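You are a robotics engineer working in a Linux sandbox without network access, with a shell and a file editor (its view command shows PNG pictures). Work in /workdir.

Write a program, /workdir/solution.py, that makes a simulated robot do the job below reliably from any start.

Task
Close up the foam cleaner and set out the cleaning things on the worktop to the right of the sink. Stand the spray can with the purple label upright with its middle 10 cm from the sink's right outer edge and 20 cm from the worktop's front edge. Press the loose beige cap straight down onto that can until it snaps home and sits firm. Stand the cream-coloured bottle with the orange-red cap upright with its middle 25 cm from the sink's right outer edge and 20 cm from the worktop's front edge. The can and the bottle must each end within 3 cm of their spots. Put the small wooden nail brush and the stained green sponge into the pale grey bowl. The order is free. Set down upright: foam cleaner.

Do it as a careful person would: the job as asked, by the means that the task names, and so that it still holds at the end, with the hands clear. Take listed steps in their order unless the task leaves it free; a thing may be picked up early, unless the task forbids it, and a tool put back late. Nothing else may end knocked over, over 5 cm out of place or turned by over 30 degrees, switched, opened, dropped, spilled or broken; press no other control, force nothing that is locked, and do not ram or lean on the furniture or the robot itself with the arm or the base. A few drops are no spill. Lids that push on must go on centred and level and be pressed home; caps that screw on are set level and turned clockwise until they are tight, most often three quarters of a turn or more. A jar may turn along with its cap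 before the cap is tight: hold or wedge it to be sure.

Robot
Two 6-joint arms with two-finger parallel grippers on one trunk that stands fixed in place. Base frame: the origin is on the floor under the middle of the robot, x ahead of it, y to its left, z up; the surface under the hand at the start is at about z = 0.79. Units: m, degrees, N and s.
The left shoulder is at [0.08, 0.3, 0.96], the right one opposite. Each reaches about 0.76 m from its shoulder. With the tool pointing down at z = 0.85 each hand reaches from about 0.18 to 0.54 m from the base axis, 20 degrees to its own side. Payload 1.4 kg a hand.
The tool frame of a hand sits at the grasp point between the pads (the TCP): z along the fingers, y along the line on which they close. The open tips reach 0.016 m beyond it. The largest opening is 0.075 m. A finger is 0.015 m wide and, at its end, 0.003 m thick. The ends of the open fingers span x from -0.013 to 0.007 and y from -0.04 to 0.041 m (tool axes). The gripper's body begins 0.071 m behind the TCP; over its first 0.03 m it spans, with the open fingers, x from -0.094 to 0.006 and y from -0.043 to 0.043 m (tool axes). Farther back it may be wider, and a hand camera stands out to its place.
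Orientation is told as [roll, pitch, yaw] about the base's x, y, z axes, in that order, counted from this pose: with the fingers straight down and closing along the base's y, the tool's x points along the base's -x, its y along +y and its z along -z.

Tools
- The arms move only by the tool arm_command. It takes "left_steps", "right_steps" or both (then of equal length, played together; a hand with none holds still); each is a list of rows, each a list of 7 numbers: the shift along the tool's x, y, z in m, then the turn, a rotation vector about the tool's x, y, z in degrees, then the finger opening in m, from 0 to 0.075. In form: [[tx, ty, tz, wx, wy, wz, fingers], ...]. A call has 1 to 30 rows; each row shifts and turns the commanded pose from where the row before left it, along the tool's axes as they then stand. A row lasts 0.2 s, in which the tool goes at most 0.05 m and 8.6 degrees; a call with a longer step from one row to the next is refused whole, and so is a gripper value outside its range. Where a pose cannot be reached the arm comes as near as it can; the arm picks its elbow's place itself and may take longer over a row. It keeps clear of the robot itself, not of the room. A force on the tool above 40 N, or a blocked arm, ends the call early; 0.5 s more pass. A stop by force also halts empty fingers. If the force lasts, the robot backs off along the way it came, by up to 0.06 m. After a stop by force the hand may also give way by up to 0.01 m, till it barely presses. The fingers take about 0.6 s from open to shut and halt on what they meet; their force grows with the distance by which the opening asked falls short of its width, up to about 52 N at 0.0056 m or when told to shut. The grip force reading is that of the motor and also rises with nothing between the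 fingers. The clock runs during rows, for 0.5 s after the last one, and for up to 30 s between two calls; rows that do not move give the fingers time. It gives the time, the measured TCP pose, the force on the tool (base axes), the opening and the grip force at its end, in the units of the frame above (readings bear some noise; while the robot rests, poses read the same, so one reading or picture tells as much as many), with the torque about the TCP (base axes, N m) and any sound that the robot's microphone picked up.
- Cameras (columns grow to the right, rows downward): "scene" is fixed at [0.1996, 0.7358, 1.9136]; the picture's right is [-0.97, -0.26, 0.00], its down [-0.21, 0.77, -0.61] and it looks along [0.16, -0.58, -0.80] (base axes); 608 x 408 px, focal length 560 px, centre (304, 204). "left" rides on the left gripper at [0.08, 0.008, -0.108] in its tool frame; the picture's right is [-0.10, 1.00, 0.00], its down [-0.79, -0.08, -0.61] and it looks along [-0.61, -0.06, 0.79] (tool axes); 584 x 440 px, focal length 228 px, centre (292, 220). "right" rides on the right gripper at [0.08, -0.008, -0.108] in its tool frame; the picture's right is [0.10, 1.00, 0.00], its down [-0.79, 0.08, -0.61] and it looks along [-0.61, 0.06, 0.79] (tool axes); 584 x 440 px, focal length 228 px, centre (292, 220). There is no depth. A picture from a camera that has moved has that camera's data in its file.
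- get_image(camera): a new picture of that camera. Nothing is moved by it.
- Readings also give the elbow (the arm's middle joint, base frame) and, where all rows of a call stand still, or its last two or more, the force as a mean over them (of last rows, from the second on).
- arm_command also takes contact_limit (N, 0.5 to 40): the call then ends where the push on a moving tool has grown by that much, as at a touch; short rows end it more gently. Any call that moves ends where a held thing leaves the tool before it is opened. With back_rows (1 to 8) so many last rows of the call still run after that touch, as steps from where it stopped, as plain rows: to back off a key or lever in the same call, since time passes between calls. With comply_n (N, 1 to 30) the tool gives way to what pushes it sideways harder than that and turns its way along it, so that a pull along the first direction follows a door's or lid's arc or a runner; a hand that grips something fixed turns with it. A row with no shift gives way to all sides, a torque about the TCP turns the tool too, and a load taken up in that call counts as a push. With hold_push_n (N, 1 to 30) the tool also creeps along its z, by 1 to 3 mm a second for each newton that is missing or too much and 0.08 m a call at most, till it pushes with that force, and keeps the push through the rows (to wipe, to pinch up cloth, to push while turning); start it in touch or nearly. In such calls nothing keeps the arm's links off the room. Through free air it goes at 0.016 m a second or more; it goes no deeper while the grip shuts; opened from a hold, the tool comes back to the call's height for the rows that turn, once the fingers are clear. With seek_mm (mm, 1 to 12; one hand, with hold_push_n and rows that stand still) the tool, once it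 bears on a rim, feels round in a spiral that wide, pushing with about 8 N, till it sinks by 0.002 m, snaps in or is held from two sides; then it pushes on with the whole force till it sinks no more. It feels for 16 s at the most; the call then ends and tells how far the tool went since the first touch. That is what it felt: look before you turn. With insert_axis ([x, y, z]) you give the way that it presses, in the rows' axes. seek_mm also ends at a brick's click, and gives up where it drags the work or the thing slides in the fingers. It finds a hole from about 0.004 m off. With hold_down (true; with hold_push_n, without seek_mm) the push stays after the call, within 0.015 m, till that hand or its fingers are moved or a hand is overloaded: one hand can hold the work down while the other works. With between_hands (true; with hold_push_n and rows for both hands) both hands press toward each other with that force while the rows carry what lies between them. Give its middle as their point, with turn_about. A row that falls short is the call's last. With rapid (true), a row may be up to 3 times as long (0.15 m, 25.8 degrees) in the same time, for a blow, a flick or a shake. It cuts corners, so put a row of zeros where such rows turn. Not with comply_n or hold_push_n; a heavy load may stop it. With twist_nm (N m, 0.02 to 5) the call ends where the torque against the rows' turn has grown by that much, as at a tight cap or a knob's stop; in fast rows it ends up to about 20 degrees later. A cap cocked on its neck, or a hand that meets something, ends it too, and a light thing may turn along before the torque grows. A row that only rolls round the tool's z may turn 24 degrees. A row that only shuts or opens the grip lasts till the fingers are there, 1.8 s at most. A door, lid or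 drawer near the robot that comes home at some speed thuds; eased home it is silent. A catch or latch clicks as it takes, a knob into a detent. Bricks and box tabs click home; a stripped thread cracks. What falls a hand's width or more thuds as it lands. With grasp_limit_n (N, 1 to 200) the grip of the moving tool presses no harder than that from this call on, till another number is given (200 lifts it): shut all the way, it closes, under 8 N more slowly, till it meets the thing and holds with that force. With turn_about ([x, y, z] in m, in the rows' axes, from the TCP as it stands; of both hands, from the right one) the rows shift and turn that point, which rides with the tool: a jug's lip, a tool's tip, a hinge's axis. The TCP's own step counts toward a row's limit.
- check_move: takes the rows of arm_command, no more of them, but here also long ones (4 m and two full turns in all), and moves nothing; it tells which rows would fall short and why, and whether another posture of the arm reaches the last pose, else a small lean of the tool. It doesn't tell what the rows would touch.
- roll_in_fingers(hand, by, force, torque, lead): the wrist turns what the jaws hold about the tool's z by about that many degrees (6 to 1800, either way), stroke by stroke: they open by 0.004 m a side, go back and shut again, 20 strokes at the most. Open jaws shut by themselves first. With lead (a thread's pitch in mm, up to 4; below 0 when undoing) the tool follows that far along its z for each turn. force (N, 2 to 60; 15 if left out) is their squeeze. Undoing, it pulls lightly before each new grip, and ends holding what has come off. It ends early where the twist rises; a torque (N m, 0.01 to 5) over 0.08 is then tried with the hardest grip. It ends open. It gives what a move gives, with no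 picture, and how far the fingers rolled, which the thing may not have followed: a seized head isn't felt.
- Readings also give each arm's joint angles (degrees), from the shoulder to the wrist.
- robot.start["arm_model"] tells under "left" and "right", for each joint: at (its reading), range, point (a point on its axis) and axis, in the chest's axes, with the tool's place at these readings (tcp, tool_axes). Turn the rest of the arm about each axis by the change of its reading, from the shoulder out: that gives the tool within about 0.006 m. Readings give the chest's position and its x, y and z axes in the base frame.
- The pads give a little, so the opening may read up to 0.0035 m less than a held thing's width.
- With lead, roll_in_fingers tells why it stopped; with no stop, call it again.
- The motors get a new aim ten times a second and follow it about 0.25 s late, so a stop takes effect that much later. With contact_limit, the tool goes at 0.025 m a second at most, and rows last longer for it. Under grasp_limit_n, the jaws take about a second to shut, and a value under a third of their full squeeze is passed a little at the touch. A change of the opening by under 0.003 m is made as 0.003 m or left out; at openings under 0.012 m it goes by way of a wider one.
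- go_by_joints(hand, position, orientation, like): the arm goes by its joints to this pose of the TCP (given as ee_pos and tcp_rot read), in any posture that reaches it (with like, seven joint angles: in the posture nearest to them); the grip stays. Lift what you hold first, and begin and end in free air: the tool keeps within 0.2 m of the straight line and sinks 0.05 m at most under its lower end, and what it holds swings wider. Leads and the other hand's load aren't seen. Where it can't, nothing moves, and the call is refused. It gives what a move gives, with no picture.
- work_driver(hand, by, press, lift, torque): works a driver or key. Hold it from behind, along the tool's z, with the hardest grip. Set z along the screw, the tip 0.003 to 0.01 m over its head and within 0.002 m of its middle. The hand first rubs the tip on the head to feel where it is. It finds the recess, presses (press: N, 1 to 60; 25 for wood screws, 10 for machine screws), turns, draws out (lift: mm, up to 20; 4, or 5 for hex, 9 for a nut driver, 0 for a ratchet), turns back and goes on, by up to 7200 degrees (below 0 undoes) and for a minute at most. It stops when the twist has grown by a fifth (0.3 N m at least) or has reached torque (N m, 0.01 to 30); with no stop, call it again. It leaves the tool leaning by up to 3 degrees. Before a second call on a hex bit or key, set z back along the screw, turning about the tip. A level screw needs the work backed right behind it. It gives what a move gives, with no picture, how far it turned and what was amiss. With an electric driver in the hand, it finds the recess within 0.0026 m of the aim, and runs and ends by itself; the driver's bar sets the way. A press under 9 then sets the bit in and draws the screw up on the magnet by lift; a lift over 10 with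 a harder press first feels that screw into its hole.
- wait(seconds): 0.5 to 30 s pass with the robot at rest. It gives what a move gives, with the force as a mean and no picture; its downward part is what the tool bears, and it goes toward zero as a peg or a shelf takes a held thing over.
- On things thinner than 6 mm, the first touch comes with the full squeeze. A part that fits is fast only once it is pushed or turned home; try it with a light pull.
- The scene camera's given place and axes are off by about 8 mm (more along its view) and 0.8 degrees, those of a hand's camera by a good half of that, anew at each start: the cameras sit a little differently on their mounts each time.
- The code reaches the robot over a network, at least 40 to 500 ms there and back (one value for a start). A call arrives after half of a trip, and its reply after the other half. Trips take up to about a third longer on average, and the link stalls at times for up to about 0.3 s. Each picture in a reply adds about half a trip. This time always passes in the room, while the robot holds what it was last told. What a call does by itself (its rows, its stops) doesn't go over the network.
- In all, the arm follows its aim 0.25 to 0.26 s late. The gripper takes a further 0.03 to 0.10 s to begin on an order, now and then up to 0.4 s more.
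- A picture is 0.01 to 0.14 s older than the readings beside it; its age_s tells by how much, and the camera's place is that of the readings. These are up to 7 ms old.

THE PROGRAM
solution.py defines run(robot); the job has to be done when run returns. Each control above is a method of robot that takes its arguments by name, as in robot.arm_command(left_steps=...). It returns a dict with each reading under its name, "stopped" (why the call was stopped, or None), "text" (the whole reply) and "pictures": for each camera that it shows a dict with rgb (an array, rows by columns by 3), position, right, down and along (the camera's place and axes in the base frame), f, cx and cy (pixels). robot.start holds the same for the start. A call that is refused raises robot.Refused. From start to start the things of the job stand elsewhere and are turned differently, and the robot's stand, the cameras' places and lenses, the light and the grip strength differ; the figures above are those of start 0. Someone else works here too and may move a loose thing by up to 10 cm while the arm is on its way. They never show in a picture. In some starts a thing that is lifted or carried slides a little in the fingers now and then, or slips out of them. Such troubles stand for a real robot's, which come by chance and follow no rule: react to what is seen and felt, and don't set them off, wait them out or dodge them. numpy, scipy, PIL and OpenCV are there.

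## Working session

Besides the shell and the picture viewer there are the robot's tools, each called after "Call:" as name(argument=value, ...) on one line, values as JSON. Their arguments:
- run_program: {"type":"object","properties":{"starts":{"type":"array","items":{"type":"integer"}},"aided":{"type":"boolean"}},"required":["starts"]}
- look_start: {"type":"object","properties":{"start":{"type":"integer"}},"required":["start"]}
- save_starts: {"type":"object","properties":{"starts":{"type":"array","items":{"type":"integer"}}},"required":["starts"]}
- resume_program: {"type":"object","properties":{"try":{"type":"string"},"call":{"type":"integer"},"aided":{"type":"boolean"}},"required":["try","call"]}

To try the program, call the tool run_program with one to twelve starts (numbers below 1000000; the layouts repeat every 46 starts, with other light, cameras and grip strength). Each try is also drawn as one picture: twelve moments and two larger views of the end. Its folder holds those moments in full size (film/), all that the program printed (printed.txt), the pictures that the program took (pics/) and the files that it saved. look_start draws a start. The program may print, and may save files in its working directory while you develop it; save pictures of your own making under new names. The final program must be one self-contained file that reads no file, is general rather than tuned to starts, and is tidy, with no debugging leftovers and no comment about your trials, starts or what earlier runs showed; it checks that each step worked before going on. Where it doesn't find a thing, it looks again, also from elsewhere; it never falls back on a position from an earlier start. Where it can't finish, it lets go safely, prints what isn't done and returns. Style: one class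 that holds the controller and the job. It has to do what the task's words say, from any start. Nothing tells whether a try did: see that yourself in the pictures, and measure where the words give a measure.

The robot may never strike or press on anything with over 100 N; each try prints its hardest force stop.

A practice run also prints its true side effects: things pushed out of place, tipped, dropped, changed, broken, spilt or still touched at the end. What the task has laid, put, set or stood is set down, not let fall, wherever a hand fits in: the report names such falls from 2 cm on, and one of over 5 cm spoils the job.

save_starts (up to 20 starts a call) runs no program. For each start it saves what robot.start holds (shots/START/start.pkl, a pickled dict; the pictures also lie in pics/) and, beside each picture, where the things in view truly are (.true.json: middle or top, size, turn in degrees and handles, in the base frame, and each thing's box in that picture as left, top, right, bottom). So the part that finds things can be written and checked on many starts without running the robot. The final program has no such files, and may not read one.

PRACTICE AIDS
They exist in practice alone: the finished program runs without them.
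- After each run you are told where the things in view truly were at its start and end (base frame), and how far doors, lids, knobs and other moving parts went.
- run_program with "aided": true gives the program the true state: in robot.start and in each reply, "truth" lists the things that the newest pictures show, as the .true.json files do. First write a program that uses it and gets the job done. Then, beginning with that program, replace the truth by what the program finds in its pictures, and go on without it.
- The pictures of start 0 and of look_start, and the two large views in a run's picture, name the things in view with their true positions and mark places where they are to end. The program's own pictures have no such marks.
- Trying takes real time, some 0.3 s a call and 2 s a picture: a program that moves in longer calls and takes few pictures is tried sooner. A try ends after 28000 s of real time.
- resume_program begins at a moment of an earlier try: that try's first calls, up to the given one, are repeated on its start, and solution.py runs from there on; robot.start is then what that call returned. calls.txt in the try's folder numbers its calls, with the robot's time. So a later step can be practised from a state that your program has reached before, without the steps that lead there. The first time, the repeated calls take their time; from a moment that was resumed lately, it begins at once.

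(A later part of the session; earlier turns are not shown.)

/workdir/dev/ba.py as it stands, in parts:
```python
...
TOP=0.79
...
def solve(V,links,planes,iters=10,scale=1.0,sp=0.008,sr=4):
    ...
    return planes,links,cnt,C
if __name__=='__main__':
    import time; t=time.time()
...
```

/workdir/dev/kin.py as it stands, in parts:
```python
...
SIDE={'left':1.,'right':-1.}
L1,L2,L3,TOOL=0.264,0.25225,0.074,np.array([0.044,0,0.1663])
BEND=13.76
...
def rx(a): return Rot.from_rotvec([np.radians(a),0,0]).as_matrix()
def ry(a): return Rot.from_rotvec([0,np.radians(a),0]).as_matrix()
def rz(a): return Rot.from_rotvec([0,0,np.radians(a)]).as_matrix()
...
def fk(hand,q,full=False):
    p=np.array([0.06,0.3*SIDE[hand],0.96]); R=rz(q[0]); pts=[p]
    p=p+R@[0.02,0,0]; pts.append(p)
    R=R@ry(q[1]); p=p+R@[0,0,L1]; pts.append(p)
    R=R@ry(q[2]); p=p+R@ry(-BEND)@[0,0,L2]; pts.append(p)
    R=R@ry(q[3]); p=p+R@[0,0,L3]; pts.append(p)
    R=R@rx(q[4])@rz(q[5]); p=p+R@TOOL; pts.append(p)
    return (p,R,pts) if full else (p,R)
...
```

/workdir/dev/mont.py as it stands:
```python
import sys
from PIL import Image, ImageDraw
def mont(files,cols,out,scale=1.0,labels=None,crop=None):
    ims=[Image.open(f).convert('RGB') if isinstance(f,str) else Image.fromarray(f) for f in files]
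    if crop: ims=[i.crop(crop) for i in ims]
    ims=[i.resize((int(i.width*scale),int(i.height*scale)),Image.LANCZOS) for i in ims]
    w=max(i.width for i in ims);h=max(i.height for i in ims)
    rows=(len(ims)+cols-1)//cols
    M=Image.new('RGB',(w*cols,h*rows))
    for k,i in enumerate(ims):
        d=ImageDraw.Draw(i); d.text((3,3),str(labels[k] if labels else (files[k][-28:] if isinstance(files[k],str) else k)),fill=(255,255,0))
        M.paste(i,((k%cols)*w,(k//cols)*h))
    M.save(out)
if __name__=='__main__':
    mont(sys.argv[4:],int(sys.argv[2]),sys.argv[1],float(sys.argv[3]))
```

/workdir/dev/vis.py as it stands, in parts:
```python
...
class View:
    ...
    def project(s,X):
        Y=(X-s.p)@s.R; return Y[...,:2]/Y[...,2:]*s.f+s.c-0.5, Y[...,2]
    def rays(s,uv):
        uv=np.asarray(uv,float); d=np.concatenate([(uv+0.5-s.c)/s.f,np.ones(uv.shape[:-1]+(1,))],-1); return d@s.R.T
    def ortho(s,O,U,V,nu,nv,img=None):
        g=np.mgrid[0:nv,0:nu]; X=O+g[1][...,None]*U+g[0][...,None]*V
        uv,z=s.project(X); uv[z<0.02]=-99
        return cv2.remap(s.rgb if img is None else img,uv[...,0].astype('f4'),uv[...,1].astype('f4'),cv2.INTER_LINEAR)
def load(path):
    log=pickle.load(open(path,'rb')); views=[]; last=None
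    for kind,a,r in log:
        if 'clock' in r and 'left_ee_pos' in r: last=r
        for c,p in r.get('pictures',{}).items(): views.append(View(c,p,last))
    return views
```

```bash
cd /workdir/dev; cat > fitkin.py <<'E'
from ba import *
from scipy.optimize import least_squares
V,planes=pickle.load(open('/tmp/ba.pkl','rb'))
H=[v for v in V if v.name!='scene']
def torques(hand,q):
    p,R,pts=fk(hand,q,True)
    base,sh,el,j4,w,tcp=pts
    ms=[(1.2,(sh+el)/2,1),(1.0,(el+j4)/2,2),(0.4,(j4+w)/2,3),(0.9,w+R@[0,0,0.06],5)]
    ax=rz(q[0])@[0,1,0]; out=[]
    for k,(o,a) in enumerate([(sh,ax),(el,ax),(j4,ax),(w,rz(q[0])@ry(q[1]+q[2]+q[3])@[1,0,0])]):
        out.append(sum(np.cross(c-o,[0,0,-9.81*m])@a for m,c,l in ms if l>=k+1))
    return np.array(out)
def model(v,x,flex):
    q=v.q+x[:6]; q[1:5]+=flex*torques(v.name,v.q)
    p0,R0_=fk(v.name,v.q); p,R=fk(v.name,q)
    cp=R0_.T@(v.p0-p0)+x[6:9]/1000; cR=Rot.from_rotvec(np.radians(x[9:12])).as_matrix()@R0_.T@v.R0
    return p+R@cp+x[12:15]/1000,R@cR
def res(x,prior=True):
    r=[]
    for v in H:
        xx=x[:19] if v.name=='left' else x[19:38]
        p,R=model(v,xx,xx[15:19])
        G=rz(x[40]); c=np.array([0.4,0,TOP]); P=c+G@(v.p-c)*(1+x[41]/100)+[x[38]/1000,x[39]/1000,0]
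        r+=[*((p-P)*1000/0.5),*(np.degrees(Rot.from_matrix(R@(G@v.R).T).as_rotvec())/0.1)]
    if prior:
        s=np.array([3]*6+[4]*3+[.4]*3+[BS]*3+[FS]*4); r+=[*(x[:19]/s),*(x[19:38]/s)]
    return np.array(r)
for BS,FS in [(0.01,0.001),(0.01,0.5),(5,0.5)]:
    o=least_squares(res,np.zeros(42)); x=o.x
    print('BS,FS',BS,FS); print(np.round(x[:19],2)); print(np.round(x[19:38],2)); print(x[38:])
    r=res(x,False).reshape(-1,6)*[.5,.5,.5,.1,.1,.1]; print('rms',np.sqrt((r**2).mean(0)))
for v,a in zip(H,r): print(v.name,np.round(a,2),np.round(v.q),np.round(torques(v.name,v.q),1))
E
python3 fitkin.py
```

```text
BS,FS 0.01 0.001
[ 2.21  0.09  0.37  3.83  0.37  1.64 -0.66 -0.85  5.55 -0.23 -0.12  0.05  0.    0.   -0.   -0.    0.    0.   -0.  ]
[ 1.71 -0.26 -0.04 -0.21  0.26  4.26  5.51  0.72 -3.49  0.21  0.08  0.06 -0.   -0.   -0.    0.    0.    0.    0.  ]
[-6.7454 17.0658  1.6772  0.2888]
rms [0.7935 0.5318 0.5322 0.2206 0.1415 0.13  ]
BS,FS 0.01 0.5
[ 2.16 -0.05 -0.84  3.51  0.15  1.61 -0.24 -1.13  6.33 -0.02 -0.02  0.05  0.    0.   -0.    0.02  0.22  0.51 -0.37]
[ 1.71 -0.56 -0.62 -0.43  0.4   4.29  5.63  1.04 -3.15  0.08  0.13  0.05 -0.   -0.    0.    0.05  0.13  0.3   0.12]
[-7.1004 16.996   1.6525  0.2099]
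rms [0.4815 0.5103 0.4891 0.2049 0.0974 0.1316]
BS,FS 5 0.5
[ 1.98  0.06 -1.28  4.08  0.2   1.63 -1.02 -1.12  5.65 -0.06 -0.04  0.05  0.93 -0.49 -3.35 -0.    0.23  0.32 -0.36]
[ 1.52 -0.69 -0.15 -0.66  0.42  4.3   5.77  1.11 -3.21  0.07  0.11  0.05 -0.93  0.49  0.32  0.05  0.1   0.37  0.12]
[-7.6116 15.8636  1.4504  0.0248]
rms [0.2673 0.5148 0.4637 0.2067 0.0915 0.1317]
right [ 0.18  0.69  0.08 -0.03  0.01  0.07] [-0. 27. 93. 60.  0. -0.] [ 7.7  4.3  0.  -0. ]
left [-0.23  1.03 -0.52  0.07 -0.    0.04] [-0. 27. 93. 60. -0.  0.] [7.7 4.3 0.  0. ]
left [-0.3  -0.05 -0.19  0.13 -0.01 -0.09] [ -0.  -1. 100.  62.  -0.  -0.] [4.8 4.9 0.4 0. ]
right [-0.28  0.39 -0.19  0.02 -0.03  0.1 ] [ -0.  -1. 101.  62.   0.   0.] [ 4.7  4.9  0.4 -0. ]
left [ 0.23  0.05  0.23  0.1   0.05 -0.02] [ -0. -16.  97.  60.  -0.  -0.] [ 2.9  5.   0.8 -0. ]
right [-0.07 -0.18  0.07  0.02 -0.02 -0.01] [ -0. -15.  96.  60.   0.  -0.] [ 3.   4.9  0.8 -0. ]
left [-0.01  0.07  1.09  0.15  0.12  0.05] [  0. -30. 100.  77.   0.   0.] [ 0.7  4.4  0.7 -0. ]
right [-0.12 -0.17 -0.07  0.05 -0.   -0.09] [ -0. -30. 100.  77.  -0.  -0.] [0.7 4.4 0.7 0. ]
left [-0.13  0.07 -0.34 -0.38  0.14 -0.19] [-29. -10.  90.  65.  -1.  -2.] [3.6 4.8 0.8 0. ]
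right [-0.33  0.42 -0.09  0.06  0.    0.18] [ 29. -10.  91.  65.   1.   2.] [ 3.5  4.8  0.8 -0. ]
left [-0.42 -0.35 -1.05 -0.39  0.24 -0.16] [-32.  -5.  98.  62.  -2.  20.] [4.3 4.9 0.6 0. ]
right [ 0.07  0.18 -0.12 -0.06  0.02  0.12] [ 33.  -6.  99.  62.   2. -20.] [ 4.2  4.9  0.6 -0. ]
left [ 0.77  1.17 -0.33 -0.31  0.14  0.28] [-28.  -2.  80.  50.  -2.  -1.] [4.8 5.1 1.  0. ]
right [ 0.58 -0.89  0.05 -0.    0.01 -0.21] [27. -2. 80. 50.  1.  1.] [ 4.8  5.1  1.  -0. ]
left [-0.01 -0.25 -0.13 -0.19  0.11  0.11] [-36. -10. 104.  26. -28. -14.] [4.2 5.5 1.1 0.1]
right [ 0.19  0.28  0.08  0.02 -0.    0.03] [ 36. -10. 104.  26.  28.  14.] [ 4.2  5.5  1.1 -0.1]
left [ 0.13  0.38 -0.35 -0.28 -0.01  0.09] [-13.   7.  59.  60.  18.  -7.] [ 5.5  4.6  1.  -0.1]
right [ 0.11 -0.3   0.37  0.09  0.04  0.02] [ 14.   7.  60.  59. -17.   7.] [5.5 4.6 1.1 0.1]
left [-0.17 -0.58  1.22  0.6   0.24  0.1 ] [27. -6. 86. 65.  2.  2.] [ 4.1  4.8  0.8 -0. ]
right [-0.02 -0.37  0.03 -0.07  0.06 -0.15] [-27.  -6.  86.  65.  -2.  -2.] [4.  4.8 0.8 0. ]
left [ 0.04 -0.7   0.59  0.19  0.04 -0.3 ] [ 28. -13. 105.  55.  23.  30.] [ 3.4  5.1  0.7 -0.2]
right [-0.17 -0.13 -0.21  0.05 -0.03 -0.01] [-27. -13. 105.  55. -22. -30.] [3.4 5.1 0.7 0.2]
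left [ 0.08 -0.85 -0.19  0.17  0.07 -0.1 ] [  1. -17.  98.  58.   1.   1.] [ 2.8  5.   0.9 -0. ]
right [-0.12  0.1  -0.01 -0.02  0.05  0.02] [ -0. -16.  97.  59.  -0.  -0.] [2.9 5.  0.9 0. ]
```

```bash
cd /workdir/dev; cat > fitkin.py <<'E'
from ba import *
from scipy.optimize import least_squares
V,planes=pickle.load(open('/tmp/ba.pkl','rb'))
H=[v for v in V if v.name!='scene']
def torques(hand,q):
    p,R,pts=fk(hand,q,True)
    base,sh,el,j4,w,tcp=pts
    ms=[(1.2,(sh+el)/2,1),(1.0,(el+j4)/2,2),(0.4,(j4+w)/2,3),(0.9,w+R@[0,0,0.06],5)]
    ax=rz(q[0])@[0,1,0]; out=[]
    for k,(o,a) in enumerate([(sh,ax),(el,ax),(j4,ax),(w,rz(q[0])@ry(q[1]+q[2]+q[3])@[1,0,0])]):
        out.append(sum(np.cross(c-o,[0,0,-9.81*m])@a for m,c,l in ms if l>=k+1))
    return np.array(out)
def rv(w): return Rot.from_rotvec(np.radians(w)).as_matrix()
def fk2(hand,q,x):
    p=np.array([0.06,0.3*SIDE[hand],0.96])+x[12:15]/1000; R=rv([x[19],x[20],0])@rz(q[0])
    p=p+R@[0.02,0,0]
    R=R@rx(x[21])@ry(q[1]); p=p+R@[0,0,L1+x[22]/1000]
    R=R@rv([x[23],0,x[24]])@ry(q[2]); p=p+R@ry(-BEND)@[0,0,L2+x[25]/1000]
    R=R@rv([x[26],0,x[27]])@ry(q[3]); p=p+R@[0,0,L3]
    R=R@rx(q[4])@rz(q[5]); p=p+R@TOOL
    return p,R
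N=28
def model(v,x):
    q=v.q+x[:6]; q[1:5]+=x[15:19]*torques(v.name,v.q)
    p0,R0_=fk(v.name,v.q); p,R=fk2(v.name,q,x)
    cp=R0_.T@(v.p0-p0)+x[6:9]/1000; cR=rv(x[9:12])@R0_.T@v.R0
    return p+R@cp,R@cR
def gauge(x,v):
    G=rz(x[-2]); c=np.array([0.4,0,TOP]); return c+G@(v.p-c)*(1+x[-1]/100)+[x[-4]/1000,x[-3]/1000,0],G@v.R
def res(x,prior=True):
    r=[]
    for v in H:
        p,R=model(v,x[:N] if v.name=='left' else x[N:2*N]); P,GR=gauge(x,v)
        r+=[*((p-P)*1000/0.3),*(np.degrees(Rot.from_matrix(R@GR.T).as_rotvec())/0.06)]
    if prior:
        s=np.array([3]*6+[4]*3+[.4]*3+[BS]*3+[FS]*4+[TS]*2+[DS,DS*3,DS,DS,DS*3,DS,DS]); r+=[*(x[:N]/s),*(x[N:2*N]/s)]
    return np.array(r)
for BS,FS,TS,DS in [(0.01,0.001,1,.001),(0.01,0.5,1,.001),(3,0.5,1,.3),(3,0.5,1,.001)]:
    o=least_squares(res,np.zeros(2*N+4)); x=o.x
    print('BS,FS',BS,FS,TS,DS); print(np.round(x[:N],2)); print(np.round(x[N:2*N],2)); print(x[-4:])
    r=res(x,False).reshape(-1,6)*[.3,.3,.3,.06,.06,.06]; print('rms',np.sqrt((r**2).mean(0)))
for v in V: v.p,v.R=gauge(x,v)
pickle.dump(V,open('/tmp/v0.pkl','wb'))
from mont import mont
r=0.001; ims=[]
for i in [0,13,10]:
    im=V[i].ortho(np.array([0.85,0.25,0.79]),np.array([0,-r,0]),np.array([-r,0,0]),900,640)
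    cv2.line(im,(0,int((0.85-0.27)/r)),(900,int((0.85-0.27)/r)),(0,255,0)); cv2.line(im,(int((0.25-0.06)/r),0),(int((0.25-0.06)/r),640),(0,255,0))
    ims.append(im)
im=V[9].rgb.copy(); im=cv2.resize(im,None,fx=1.45,fy=1.45)
for X in [(0.35,-0.03,.836),(0.565,-0.026,.96),(0.341,-0.374,.824),(0.35,-0.2,.826),(0.608,-0.337,.858)]:
    cv2.circle(im,tuple(int(a) for a in V[9].project(np.array(X))[0]*1.45),2,(255,0,0),-1)
mont(ims+[im],2,'/tmp/m1.png',1)
E
python3 fitkin.py
```

```text
BS,FS 0.01 0.001 1 0.001
[ 2.33  0.53  0.71  3.54  0.4   1.54  0.1  -0.12  5.37 -0.24  0.32  0.05  0.    0.   -0.    0.    0.    0.    0.   -0.03 -0.98  0.   -0.    0.    0.   -0.   -0.    0.  ]
[ 1.88 -0.3  -0.04 -0.22  0.2   4.3   5.32  0.37 -3.48  0.17  0.1   0.08 -0.   -0.   -0.    0.    0.    0.    0.   -0.13 -0.   -0.    0.   -0.    0.    0.    0.    0.  ]
[-7.6268 18.3441  1.8593  0.3269]
rms [0.7509 0.4596 0.4984 0.0653 0.1203 0.1185]
BS,FS 0.01 0.5 1 0.001
[ 2.32  0.29  0.05  3.19  0.11  1.53  0.48 -0.71  6.15 -0.03  0.34  0.05  0.    0.   -0.    0.05  0.13  0.66  1.01 -0.12 -1.09  0.   -0.    0.    0.   -0.   -0.    0.  ]
[ 1.94 -0.55 -0.54 -0.43  0.35  4.32  5.54  0.83 -3.19  0.06  0.16  0.07 -0.   -0.    0.    0.05  0.11  0.29  0.15 -0.08 -0.04 -0.    0.   -0.    0.    0.   -0.    0.  ]
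[-8.3513 18.6052  1.8891  0.254 ]
rms [0.3628 0.4075 0.236  0.045  0.0575 0.116 ]
BS,FS 3 0.5 1 0.3
[ 2.23  0.42 -0.26  3.66  0.27  1.59 -0.5  -0.8   5.22 -0.08  0.24  0.05  0.38 -0.05 -2.71  0.04  0.12  0.47  1.25 -0.15 -1.04  0.    0.13  0.38  0.02 -0.18 -0.05 -0.27]
[ 1.78 -0.62 -0.2  -0.63  0.42  4.32  5.77  0.72 -3.06  0.03  0.09  0.06 -0.38  0.05  0.83  0.05  0.09  0.37  0.33 -0.03 -0.02 -0.14  0.11 -0.11 -0.   -0.01 -0.09  0.24]
[-8.5601 18.1393  1.7931  0.1886]
rms [0.1881 0.3431 0.2089 0.0377 0.0391 0.0985]
BS,FS 3 0.5 1 0.001
[ 2.23  0.43 -0.48  3.71  0.17  1.53 -0.16 -0.79  5.75 -0.06  0.32  0.05  0.39  0.2  -2.4   0.04  0.15  0.48  1.   -0.09 -1.08  0.    0.    0.    0.   -0.   -0.   -0.  ]
[ 1.85 -0.61 -0.26 -0.63  0.37  4.34  5.82  1.03 -3.03  0.05  0.15  0.06 -0.39 -0.2   0.91  0.05  0.1   0.36  0.15 -0.09 -0.04 -0.    0.   -0.    0.   -0.   -0.    0.  ]
[-8.3637 18.0688  1.7912  0.2313]
rms [0.2147 0.4104 0.2412 0.0445 0.0394 0.1149]
```

View /tmp/m1.png

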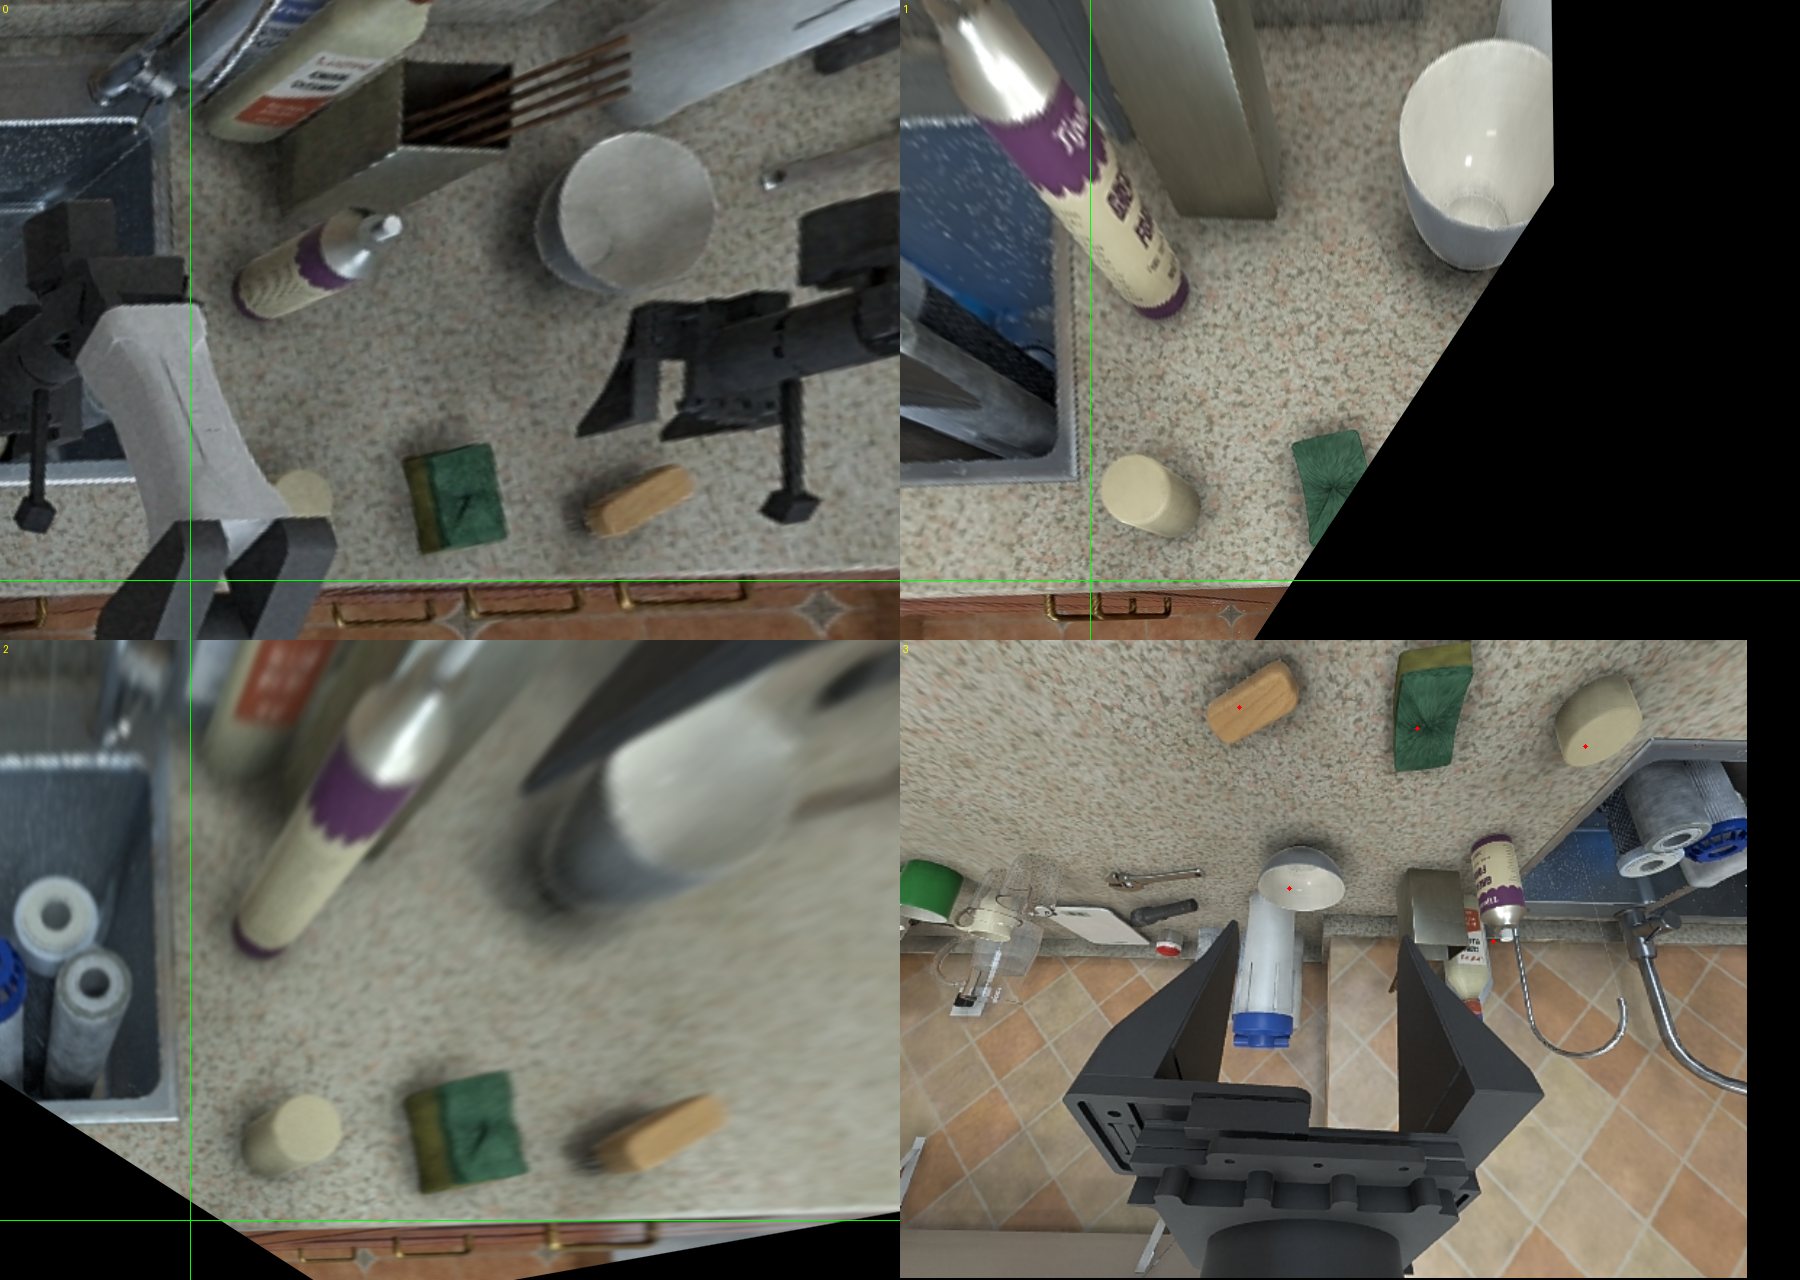

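```bash
cd /workdir/dev
cat > meas.py <<'E'
from ba import *
from mont import mont
V,planes=pickle.load(open('/tmp/ba.pkl','rb'))
for v in V: v.p=v.p+[0,0.005,0]
def face(v,x,ylo,yhi,zlo,zhi,r=0.0005,grid=0.02):
    nu,nv=int((yhi-ylo)/r),int((zhi-zlo)/r)
    im=v.ortho(np.array([x,yhi,zhi]),np.array([0,-r,0]),np.array([0,0,-r]),nu,nv)
    for y in np.arange(np.ceil(ylo/grid)*grid,yhi,grid):
        u=int((yhi-y)/r); cv2.line(im,(u,nv-8),(u,nv),(0,255,0)); cv2.putText(im,'%d'%round(y*100),(u-8,nv-12),0,0.35,(0,255,0))
    for z in np.arange(np.ceil(zlo/grid)*grid,zhi,grid):
        u=int((zhi-z)/r); cv2.line(im,(0,u),(8,u),(0,255,0)); cv2.putText(im,'%d'%round(z*100),(10,u+4),0,0.35,(0,255,0))
    return im
def rend(v,X,half,r=0.0004,grid=0.01):
    "fronto-parallel vertical plane through X"
    d=np.array(X)-v.p; d[2]=0; d/=np.linalg.norm(d); U=np.array([d[1],-d[0],0]); nu,nv=int(2*half[0]/r),int(2*half[1]/r)
    im=v.ortho(np.array(X)-U*half[0]+[0,0,half[1]],U*r,np.array([0,0,-r]),nu,nv)
    for k in range(-30,31):
        u=int(nu/2+k*grid/r); cv2.line(im,(u,nv-8),(u,nv),(0,255,0)); cv2.putText(im,'%d'%k,(u-5,nv-12),0,0.3,(0,255,0))
    for z in np.arange(0.7,1.3,grid):
        u=int((X[2]+half[1]-z)/r); cv2.line(im,(0,u),(8,u),(0,255,0)); cv2.putText(im,'%d'%round(z*100),(10,u+4),0,0.3,(0,255,0))
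    return im
if __name__=='__main__':
    ims=[rend(V[i],(0.565,-0.026,0.88),(0.06,0.11),0.0003) for i in (1,4,13,12)]+[rend(V[i],(0.737,-0.011,0.92),(0.08,0.15),0.0004) for i in (15,18,20,17)]
    mont(ims,4,'/tmp/m1.png',1)
E
python3 meas.py
```

```text
(no output)
```

View /tmp/m1.png

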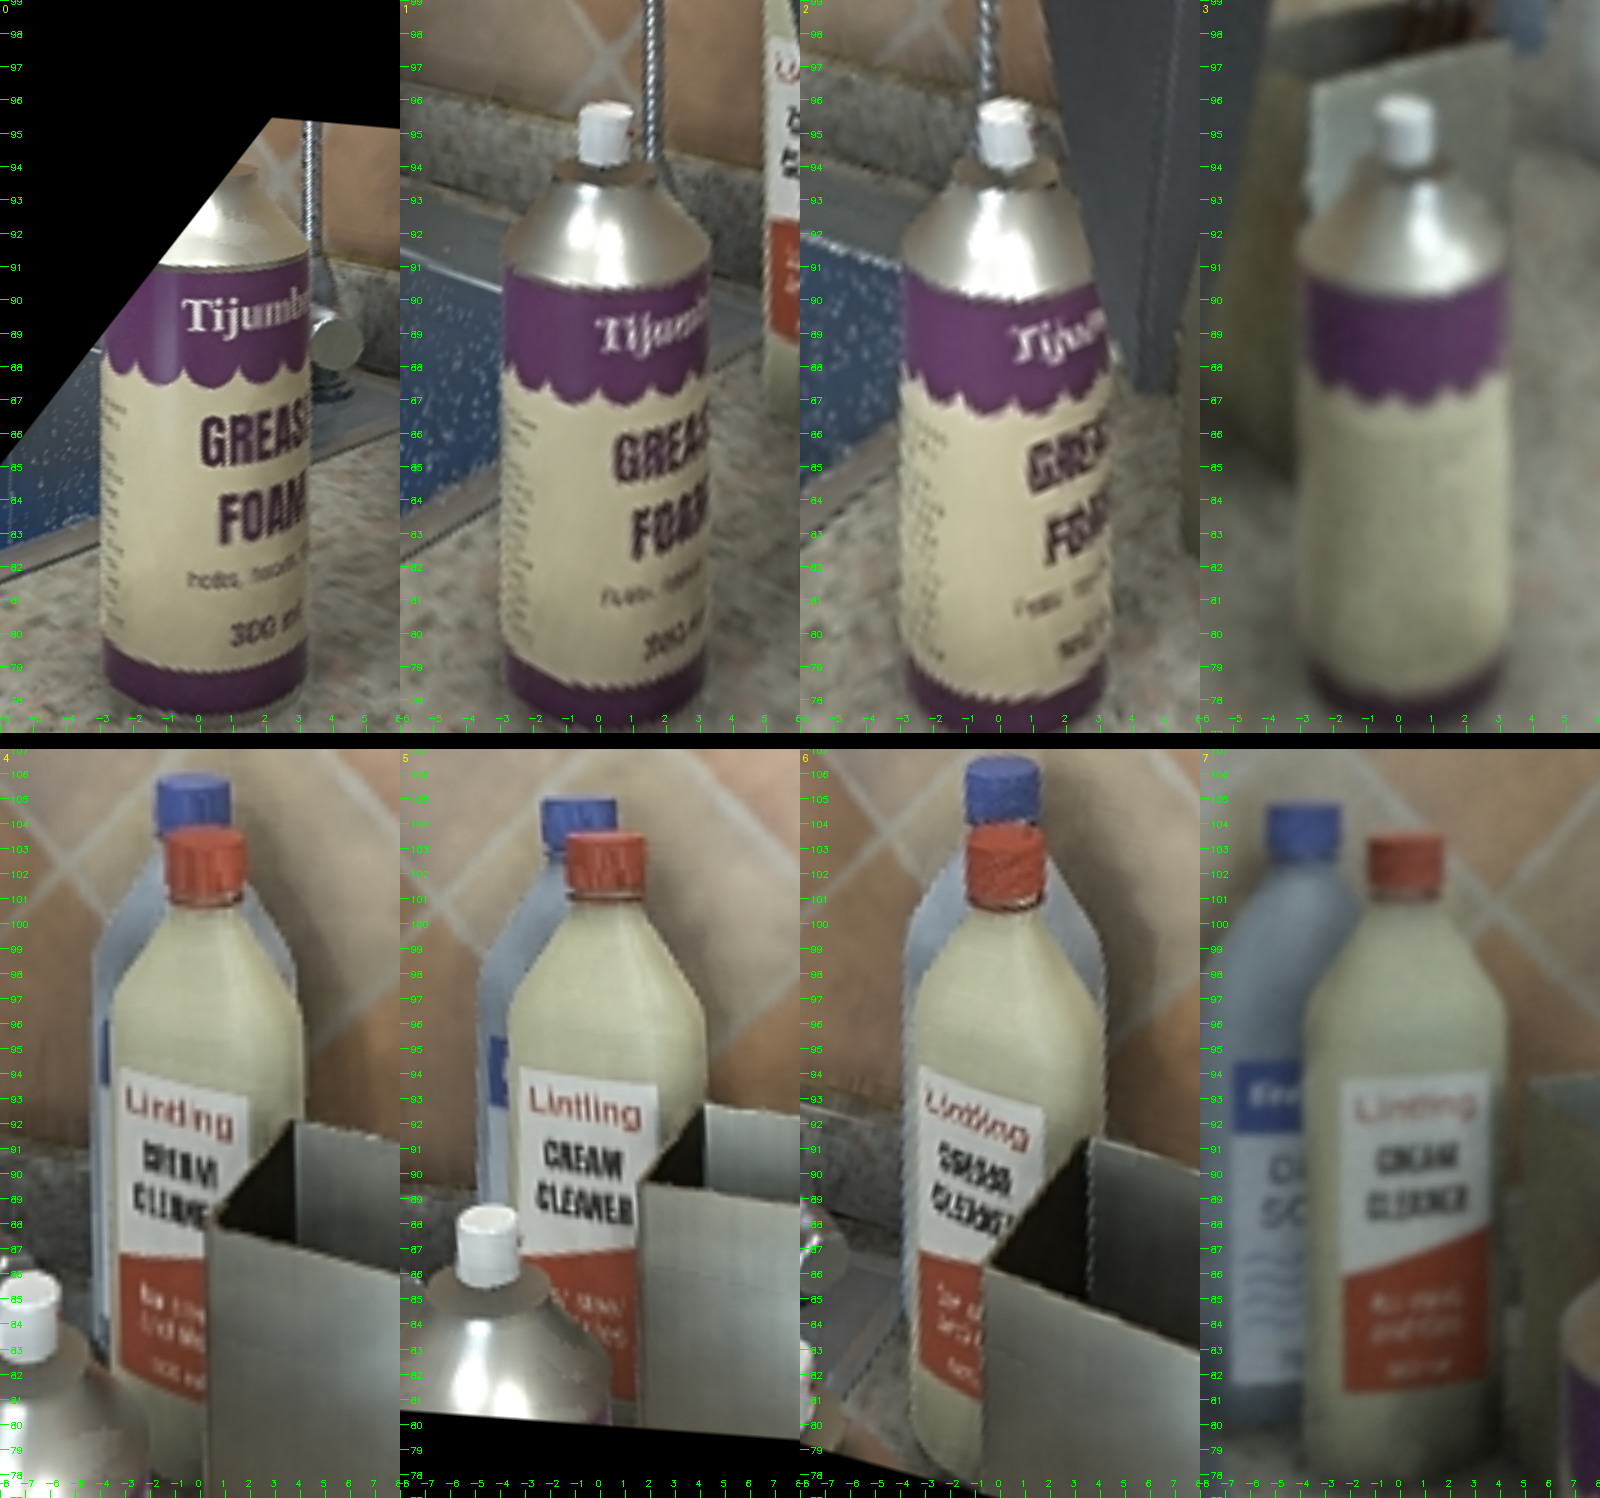

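```bash
cd /workdir/dev; cat > meas2.py <<'E'
from meas import *
def crop(i,X,half=70,s=4):
    v=V[i]; uv=v.project(np.array(X))[0]; x0,y0=int(uv[0]-half),int(uv[1]-half)
    M=np.array([[s,0,-x0*s],[0,s,-y0*s]],float); im=cv2.warpAffine(v.rgb,M,(2*half*s,2*half*s),flags=cv2.INTER_CUBIC)
    for k in range(0,2*half):
        if (x0+k)%20==0: cv2.line(im,(k*s,0),(k*s,8),(0,255,0)); cv2.putText(im,str(x0+k),(k*s-10,20),0,0.4,(0,255,0))
        if (y0+k)%20==0: cv2.line(im,(0,k*s),(8,k*s),(0,255,0)); cv2.putText(im,str(y0+k),(10,k*s+4),0,0.4,(0,255,0))
    return im,M
def tri(*obs):
    A=np.zeros((3,3));b=np.zeros(3)
    for i,u,w in obs:
        d=V[i].rays([u,w]); d/=np.linalg.norm(d); P=np.eye(3)-np.outer(d,d); A+=P; b+=P@V[i].p
    X=np.linalg.solve(A,b); return X,[np.round(V[i].project(X)[0]-[u,w],1) for i,u,w in obs]
if __name__=='__main__':
    mont([crop(i,(0.69,-0.05,0.95),100,3)[0] for i in (0,14,15)]+[crop(i,(0.69,0.1,1.0),100,3)[0] for i in (0,17,20)],3,'/tmp/m1.png',1,labels=[0,14,15,0,17,20])
E
python3 meas2.py
```

```text
Traceback (most recent call last):
  File "/workdir/dev/meas2.py", line 1, in <module>
    from meas import *
  File "/workdir/dev/meas.py", line 3, in <module>
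    V,planes=pickle.load(open('/tmp/ba.pkl','rb'))
             ~~~~~~~~~~~^^^^^^^^^^^^^^^^^^^^^^^^^^
AttributeError: Can't get attribute 'Plane' on <module '__main__' from '/workdir/dev/meas2.py'>
```

View /tmp/m1.png

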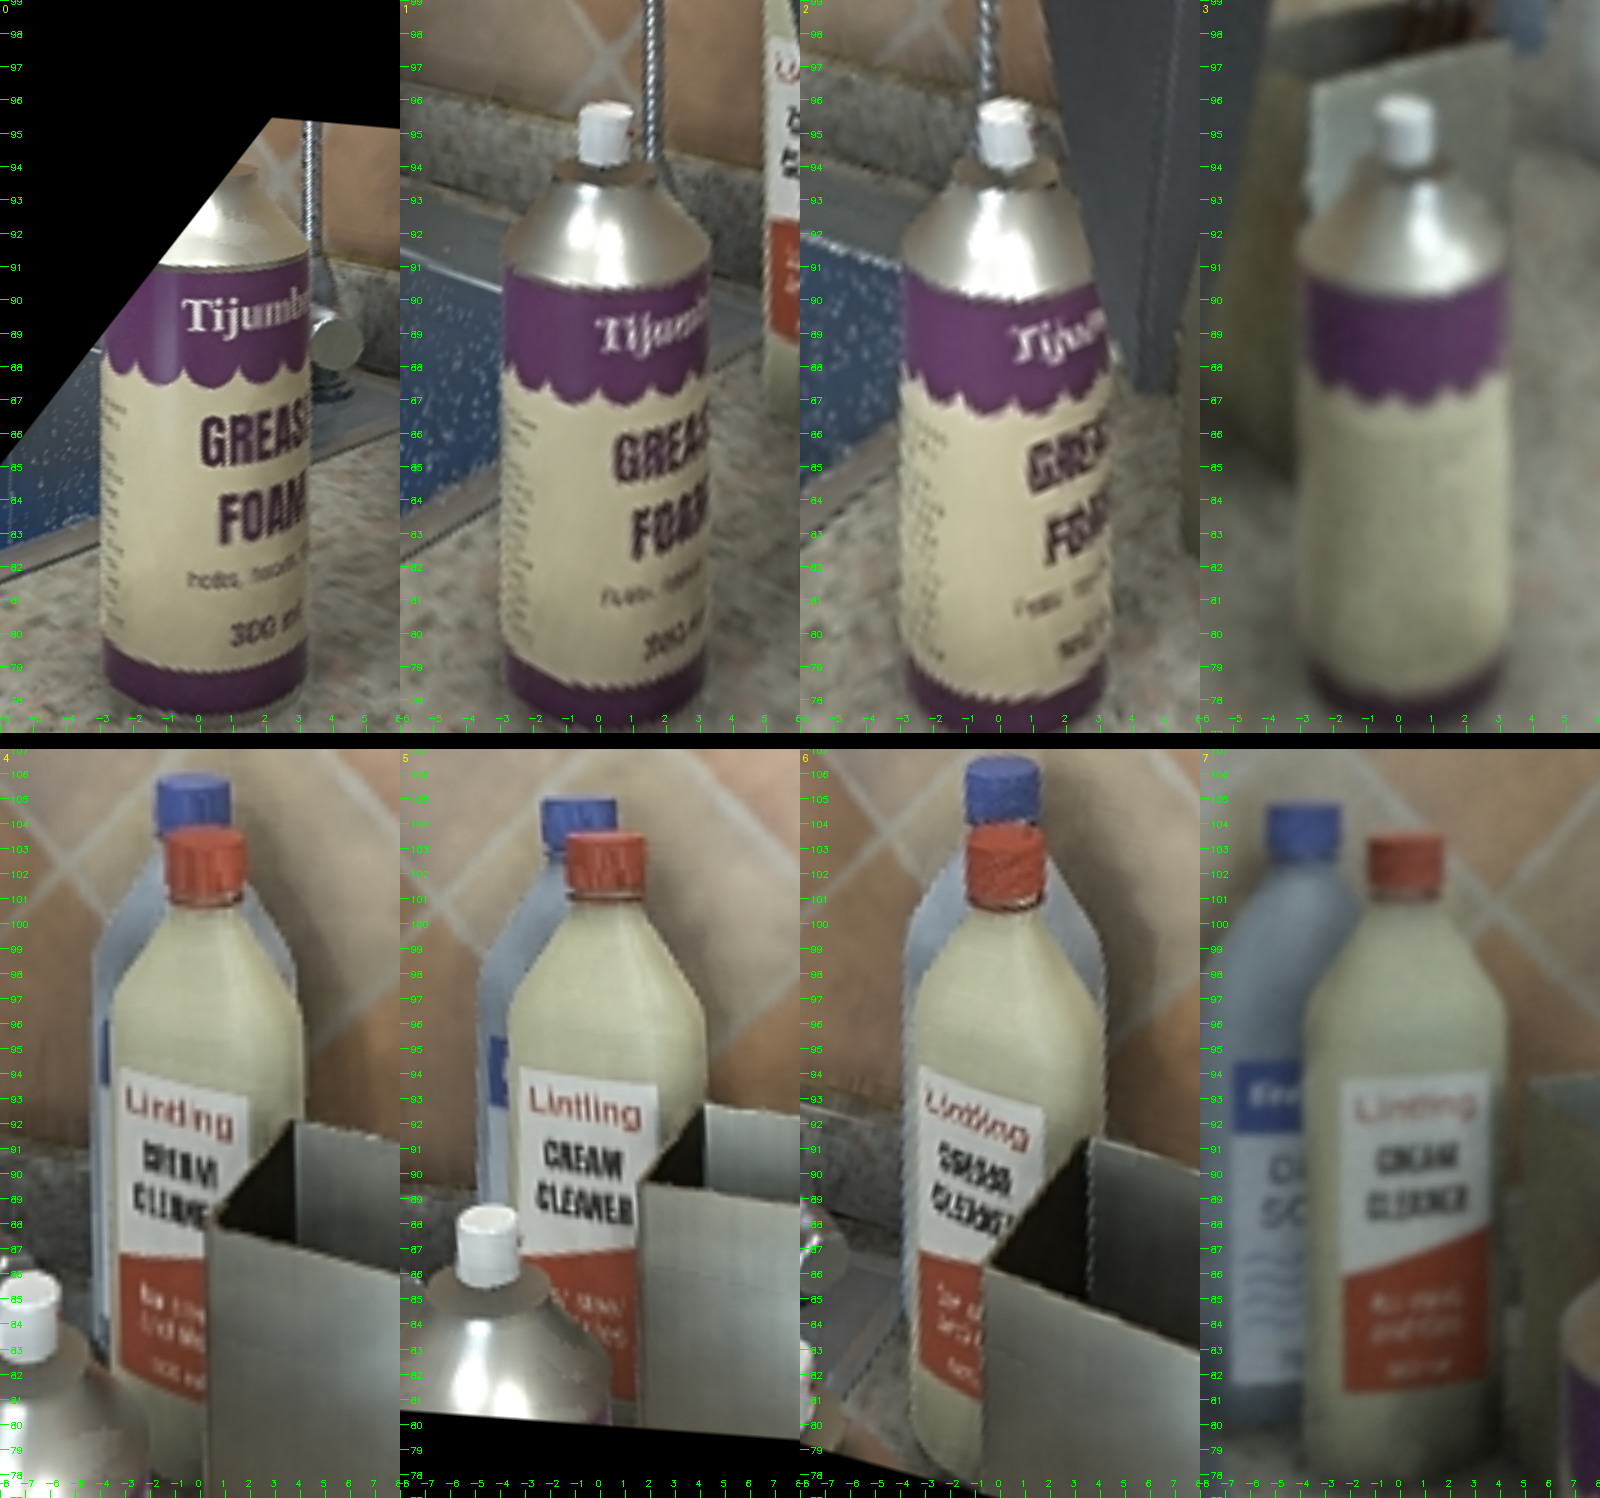

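```bash
cd /workdir/dev; sed -i '1i from ba import Plane' meas2.py; python3 meas2.py
```

```text
(no output)
```

View /tmp/m1.png

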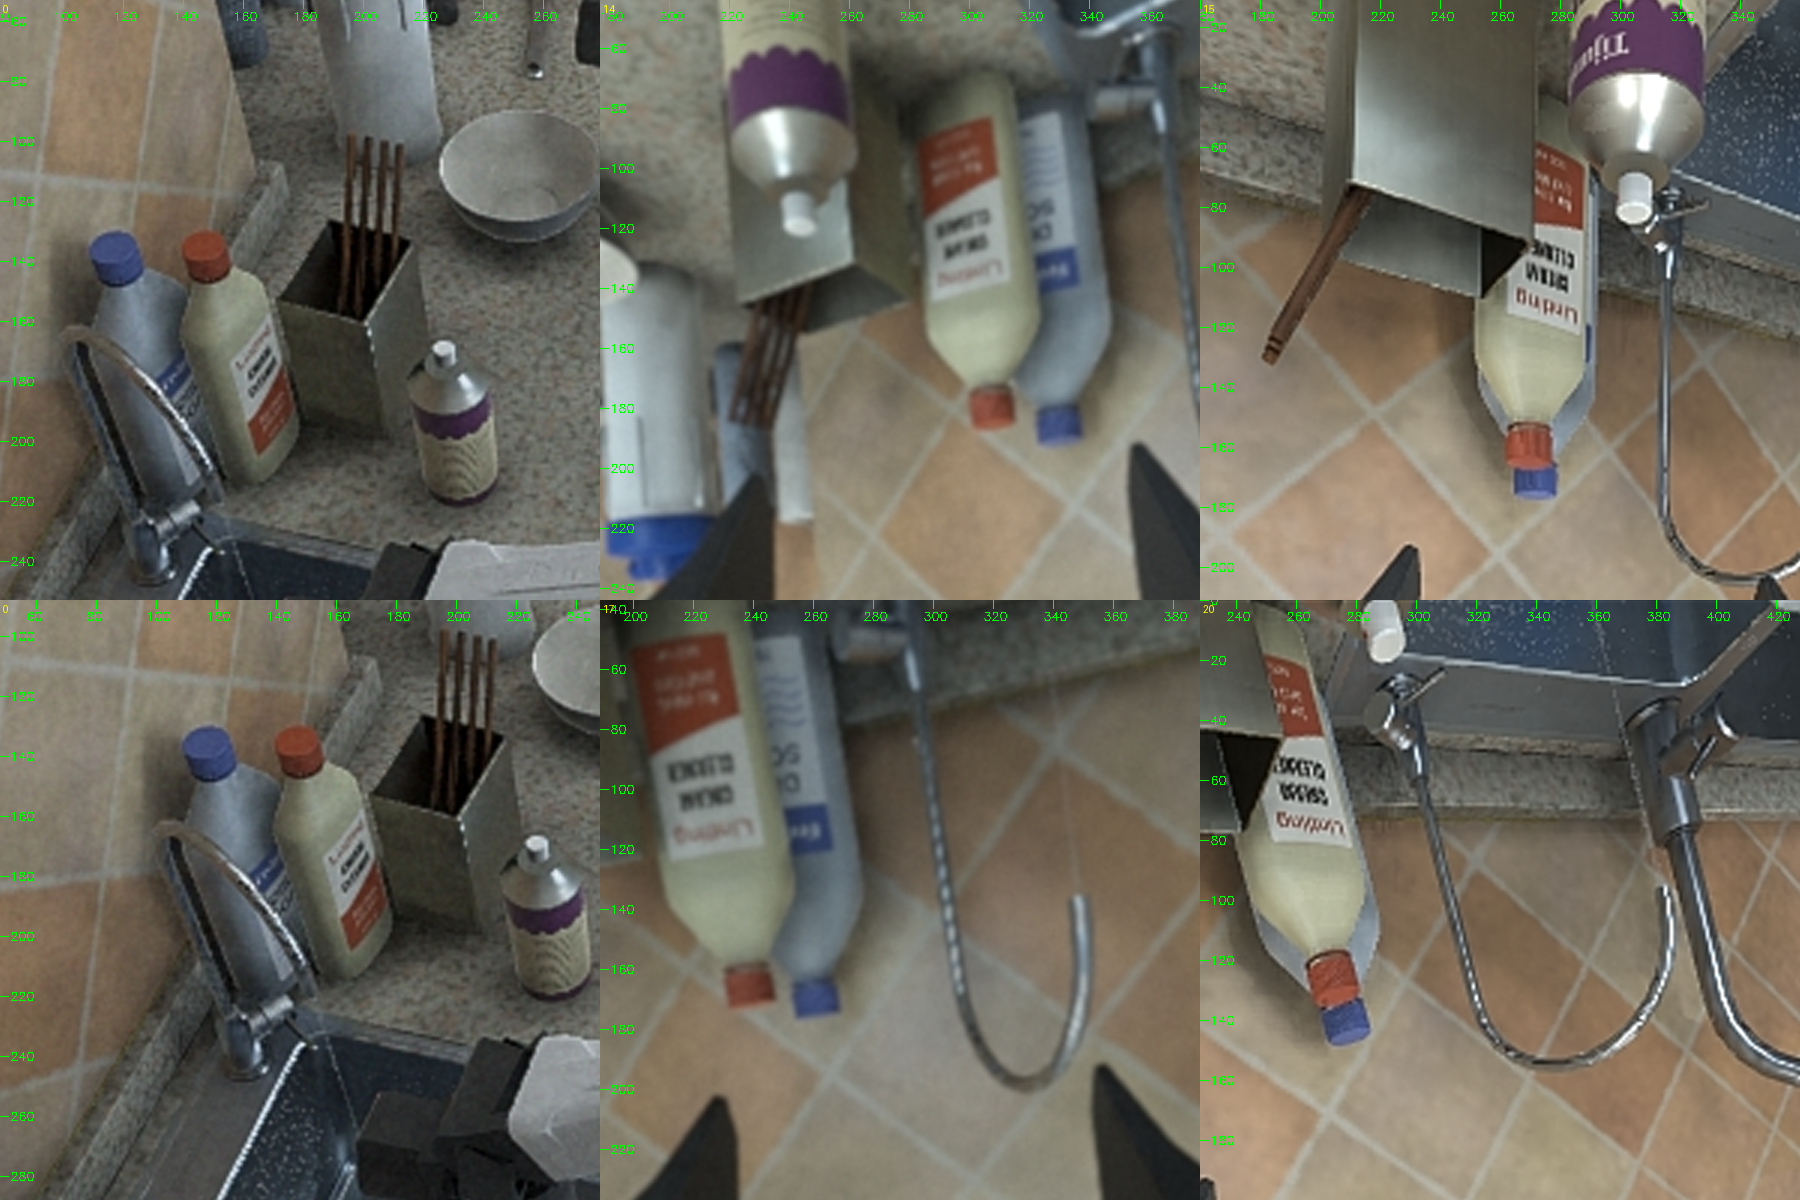

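```bash
cd /workdir/dev; cat > /tmp/t.py <<'E'
import sys; sys.path.insert(0,'/workdir/dev')
from ba import Plane
from meas2 import *
print('holder front-left top',tri((0,200.5,160),(15,271,90),(14,261,131)))
print('holder front-right top',tri((0,216,133),(15,211,72),(14,222,146)))
print('holder back-left top',tri((0,171,154),(15,254,110),(14,280,145)))
print('holder back-right top',tri((0,189,127),(15,202,95)))
print('chop top front',tri((0,212,101),(15,183,130),(14,223,183)))
print('blue cap top',tri((0,117,137),(15,272,173),(17,261,175),(14,330,191)))
print('red cap top',tri((0,147,136),(15,270,163),(17,239,171),(14,308,185)))
print('tap spout',tri((17,348,135),(20,382,95),(0,151,209)))
print('tap base',tri((0,130,245),(20,294,30),(14,361,58)))
print('tap apex',tri((17,330,198),(20,347,155)))
print('tap stem top',tri((17,308,170),(20,318,130)))
for z in (0.79,):
  for uv in [(205,161),(226,104),(190,100)]: d=V[0].rays(uv); print(uv,V[0].p+d*(z-V[0].p[2])/d[2])
d=V[0].rays((175,131)); print('wall corner kerb',V[0].p+d*(0.79-V[0].p[2])/d[2])
print(planes[1].O)
ims=[]
for z,i in ((0.79,0),(0.79,6),(0.79,22)):
    r=0.001; im=V[i].ortho(np.array([1.0,0.1,z]),np.array([0,-r,0]),np.array([-r,0,0]),900,500)
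    for k in range(0,900,100): cv2.line(im,(k,0),(k,500),(0,255,0)); cv2.putText(im,'%.1f'%(0.1-k*r),(k+2,12),0,0.4,(0,255,0))
    for k in range(0,500,100): cv2.line(im,(0,k),(900,k),(0,255,0)); cv2.putText(im,'%.1f'%(1-k*r),(2,k+24),0,0.4,(0,255,0))
    ims.append(im)
mont(ims[:2],2,'/tmp/m1.png',0.9)
E
python3 /tmp/t.py
```

```text
holder front-left top (array([ 0.6386, -0.0509,  0.9392]), [array([0.4, 0.6]), array([-0.7,  1. ]), array([-0. , -0.2])])
holder front-right top (array([ 0.6326, -0.1446,  0.9409]), [array([ 0.8, -0.1]), array([-0.6,  0.4]), array([ 1. , -0.3])])
holder back-left top (array([ 0.7139, -0.0558,  0.939 ]), [array([ 0.6, -1. ]), array([-0.1, -0. ]), array([ 1. , -0.8])])
holder back-right top (array([ 0.7071, -0.1494,  0.9377]), [array([-0.1, -0.2]), array([ 0.2, -0.2])])
chop top front (array([ 0.6506, -0.175 ,  1.0155]), [array([-1.4, -0.8]), array([ 2.3, -5.4]), array([-1. ,  2.9])])
blue cap top (array([0.7915, 0.0135, 1.0423]), [array([ 0.4, -0.6]), array([-0.2,  1.5]), array([ 0.3, -0.8]), array([ 0. , -1.2])])
red cap top (array([ 0.7357, -0.0131,  1.0328]), [array([ 0.4, -0.3]), array([-0.3,  1. ]), array([ 0.5, -0.4]), array([-0.1, -0.8])])
tap spout (array([0.6396, 0.1804, 1.0278]), [array([-3.9,  4.7]), array([-1.9,  2.5]), array([1.7, 5.9])])
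tap base (array([0.7754, 0.1216, 0.7866]), [array([-0.1, -1.3]), array([-0.1, -0.2]), array([ 1.1, -1.6])])
tap apex (array([0.735 , 0.1505, 1.1084]), [array([-0.8, -1.6]), array([0.8, 1.3])])
tap stem top (array([0.763 , 0.1125, 1.0418]), [array([-2.9, -5. ]), array([2.4, 4.4])])
(205, 161) [ 0.6936 -0.1735  0.79  ]
(226, 104) [ 0.7129 -0.4009  0.79  ]
(190, 100) [ 0.8209 -0.3893  0.79  ]
wall corner kerb [ 0.8144 -0.2581  0.79  ]
[0.8449 0.66   1.6   ]
```

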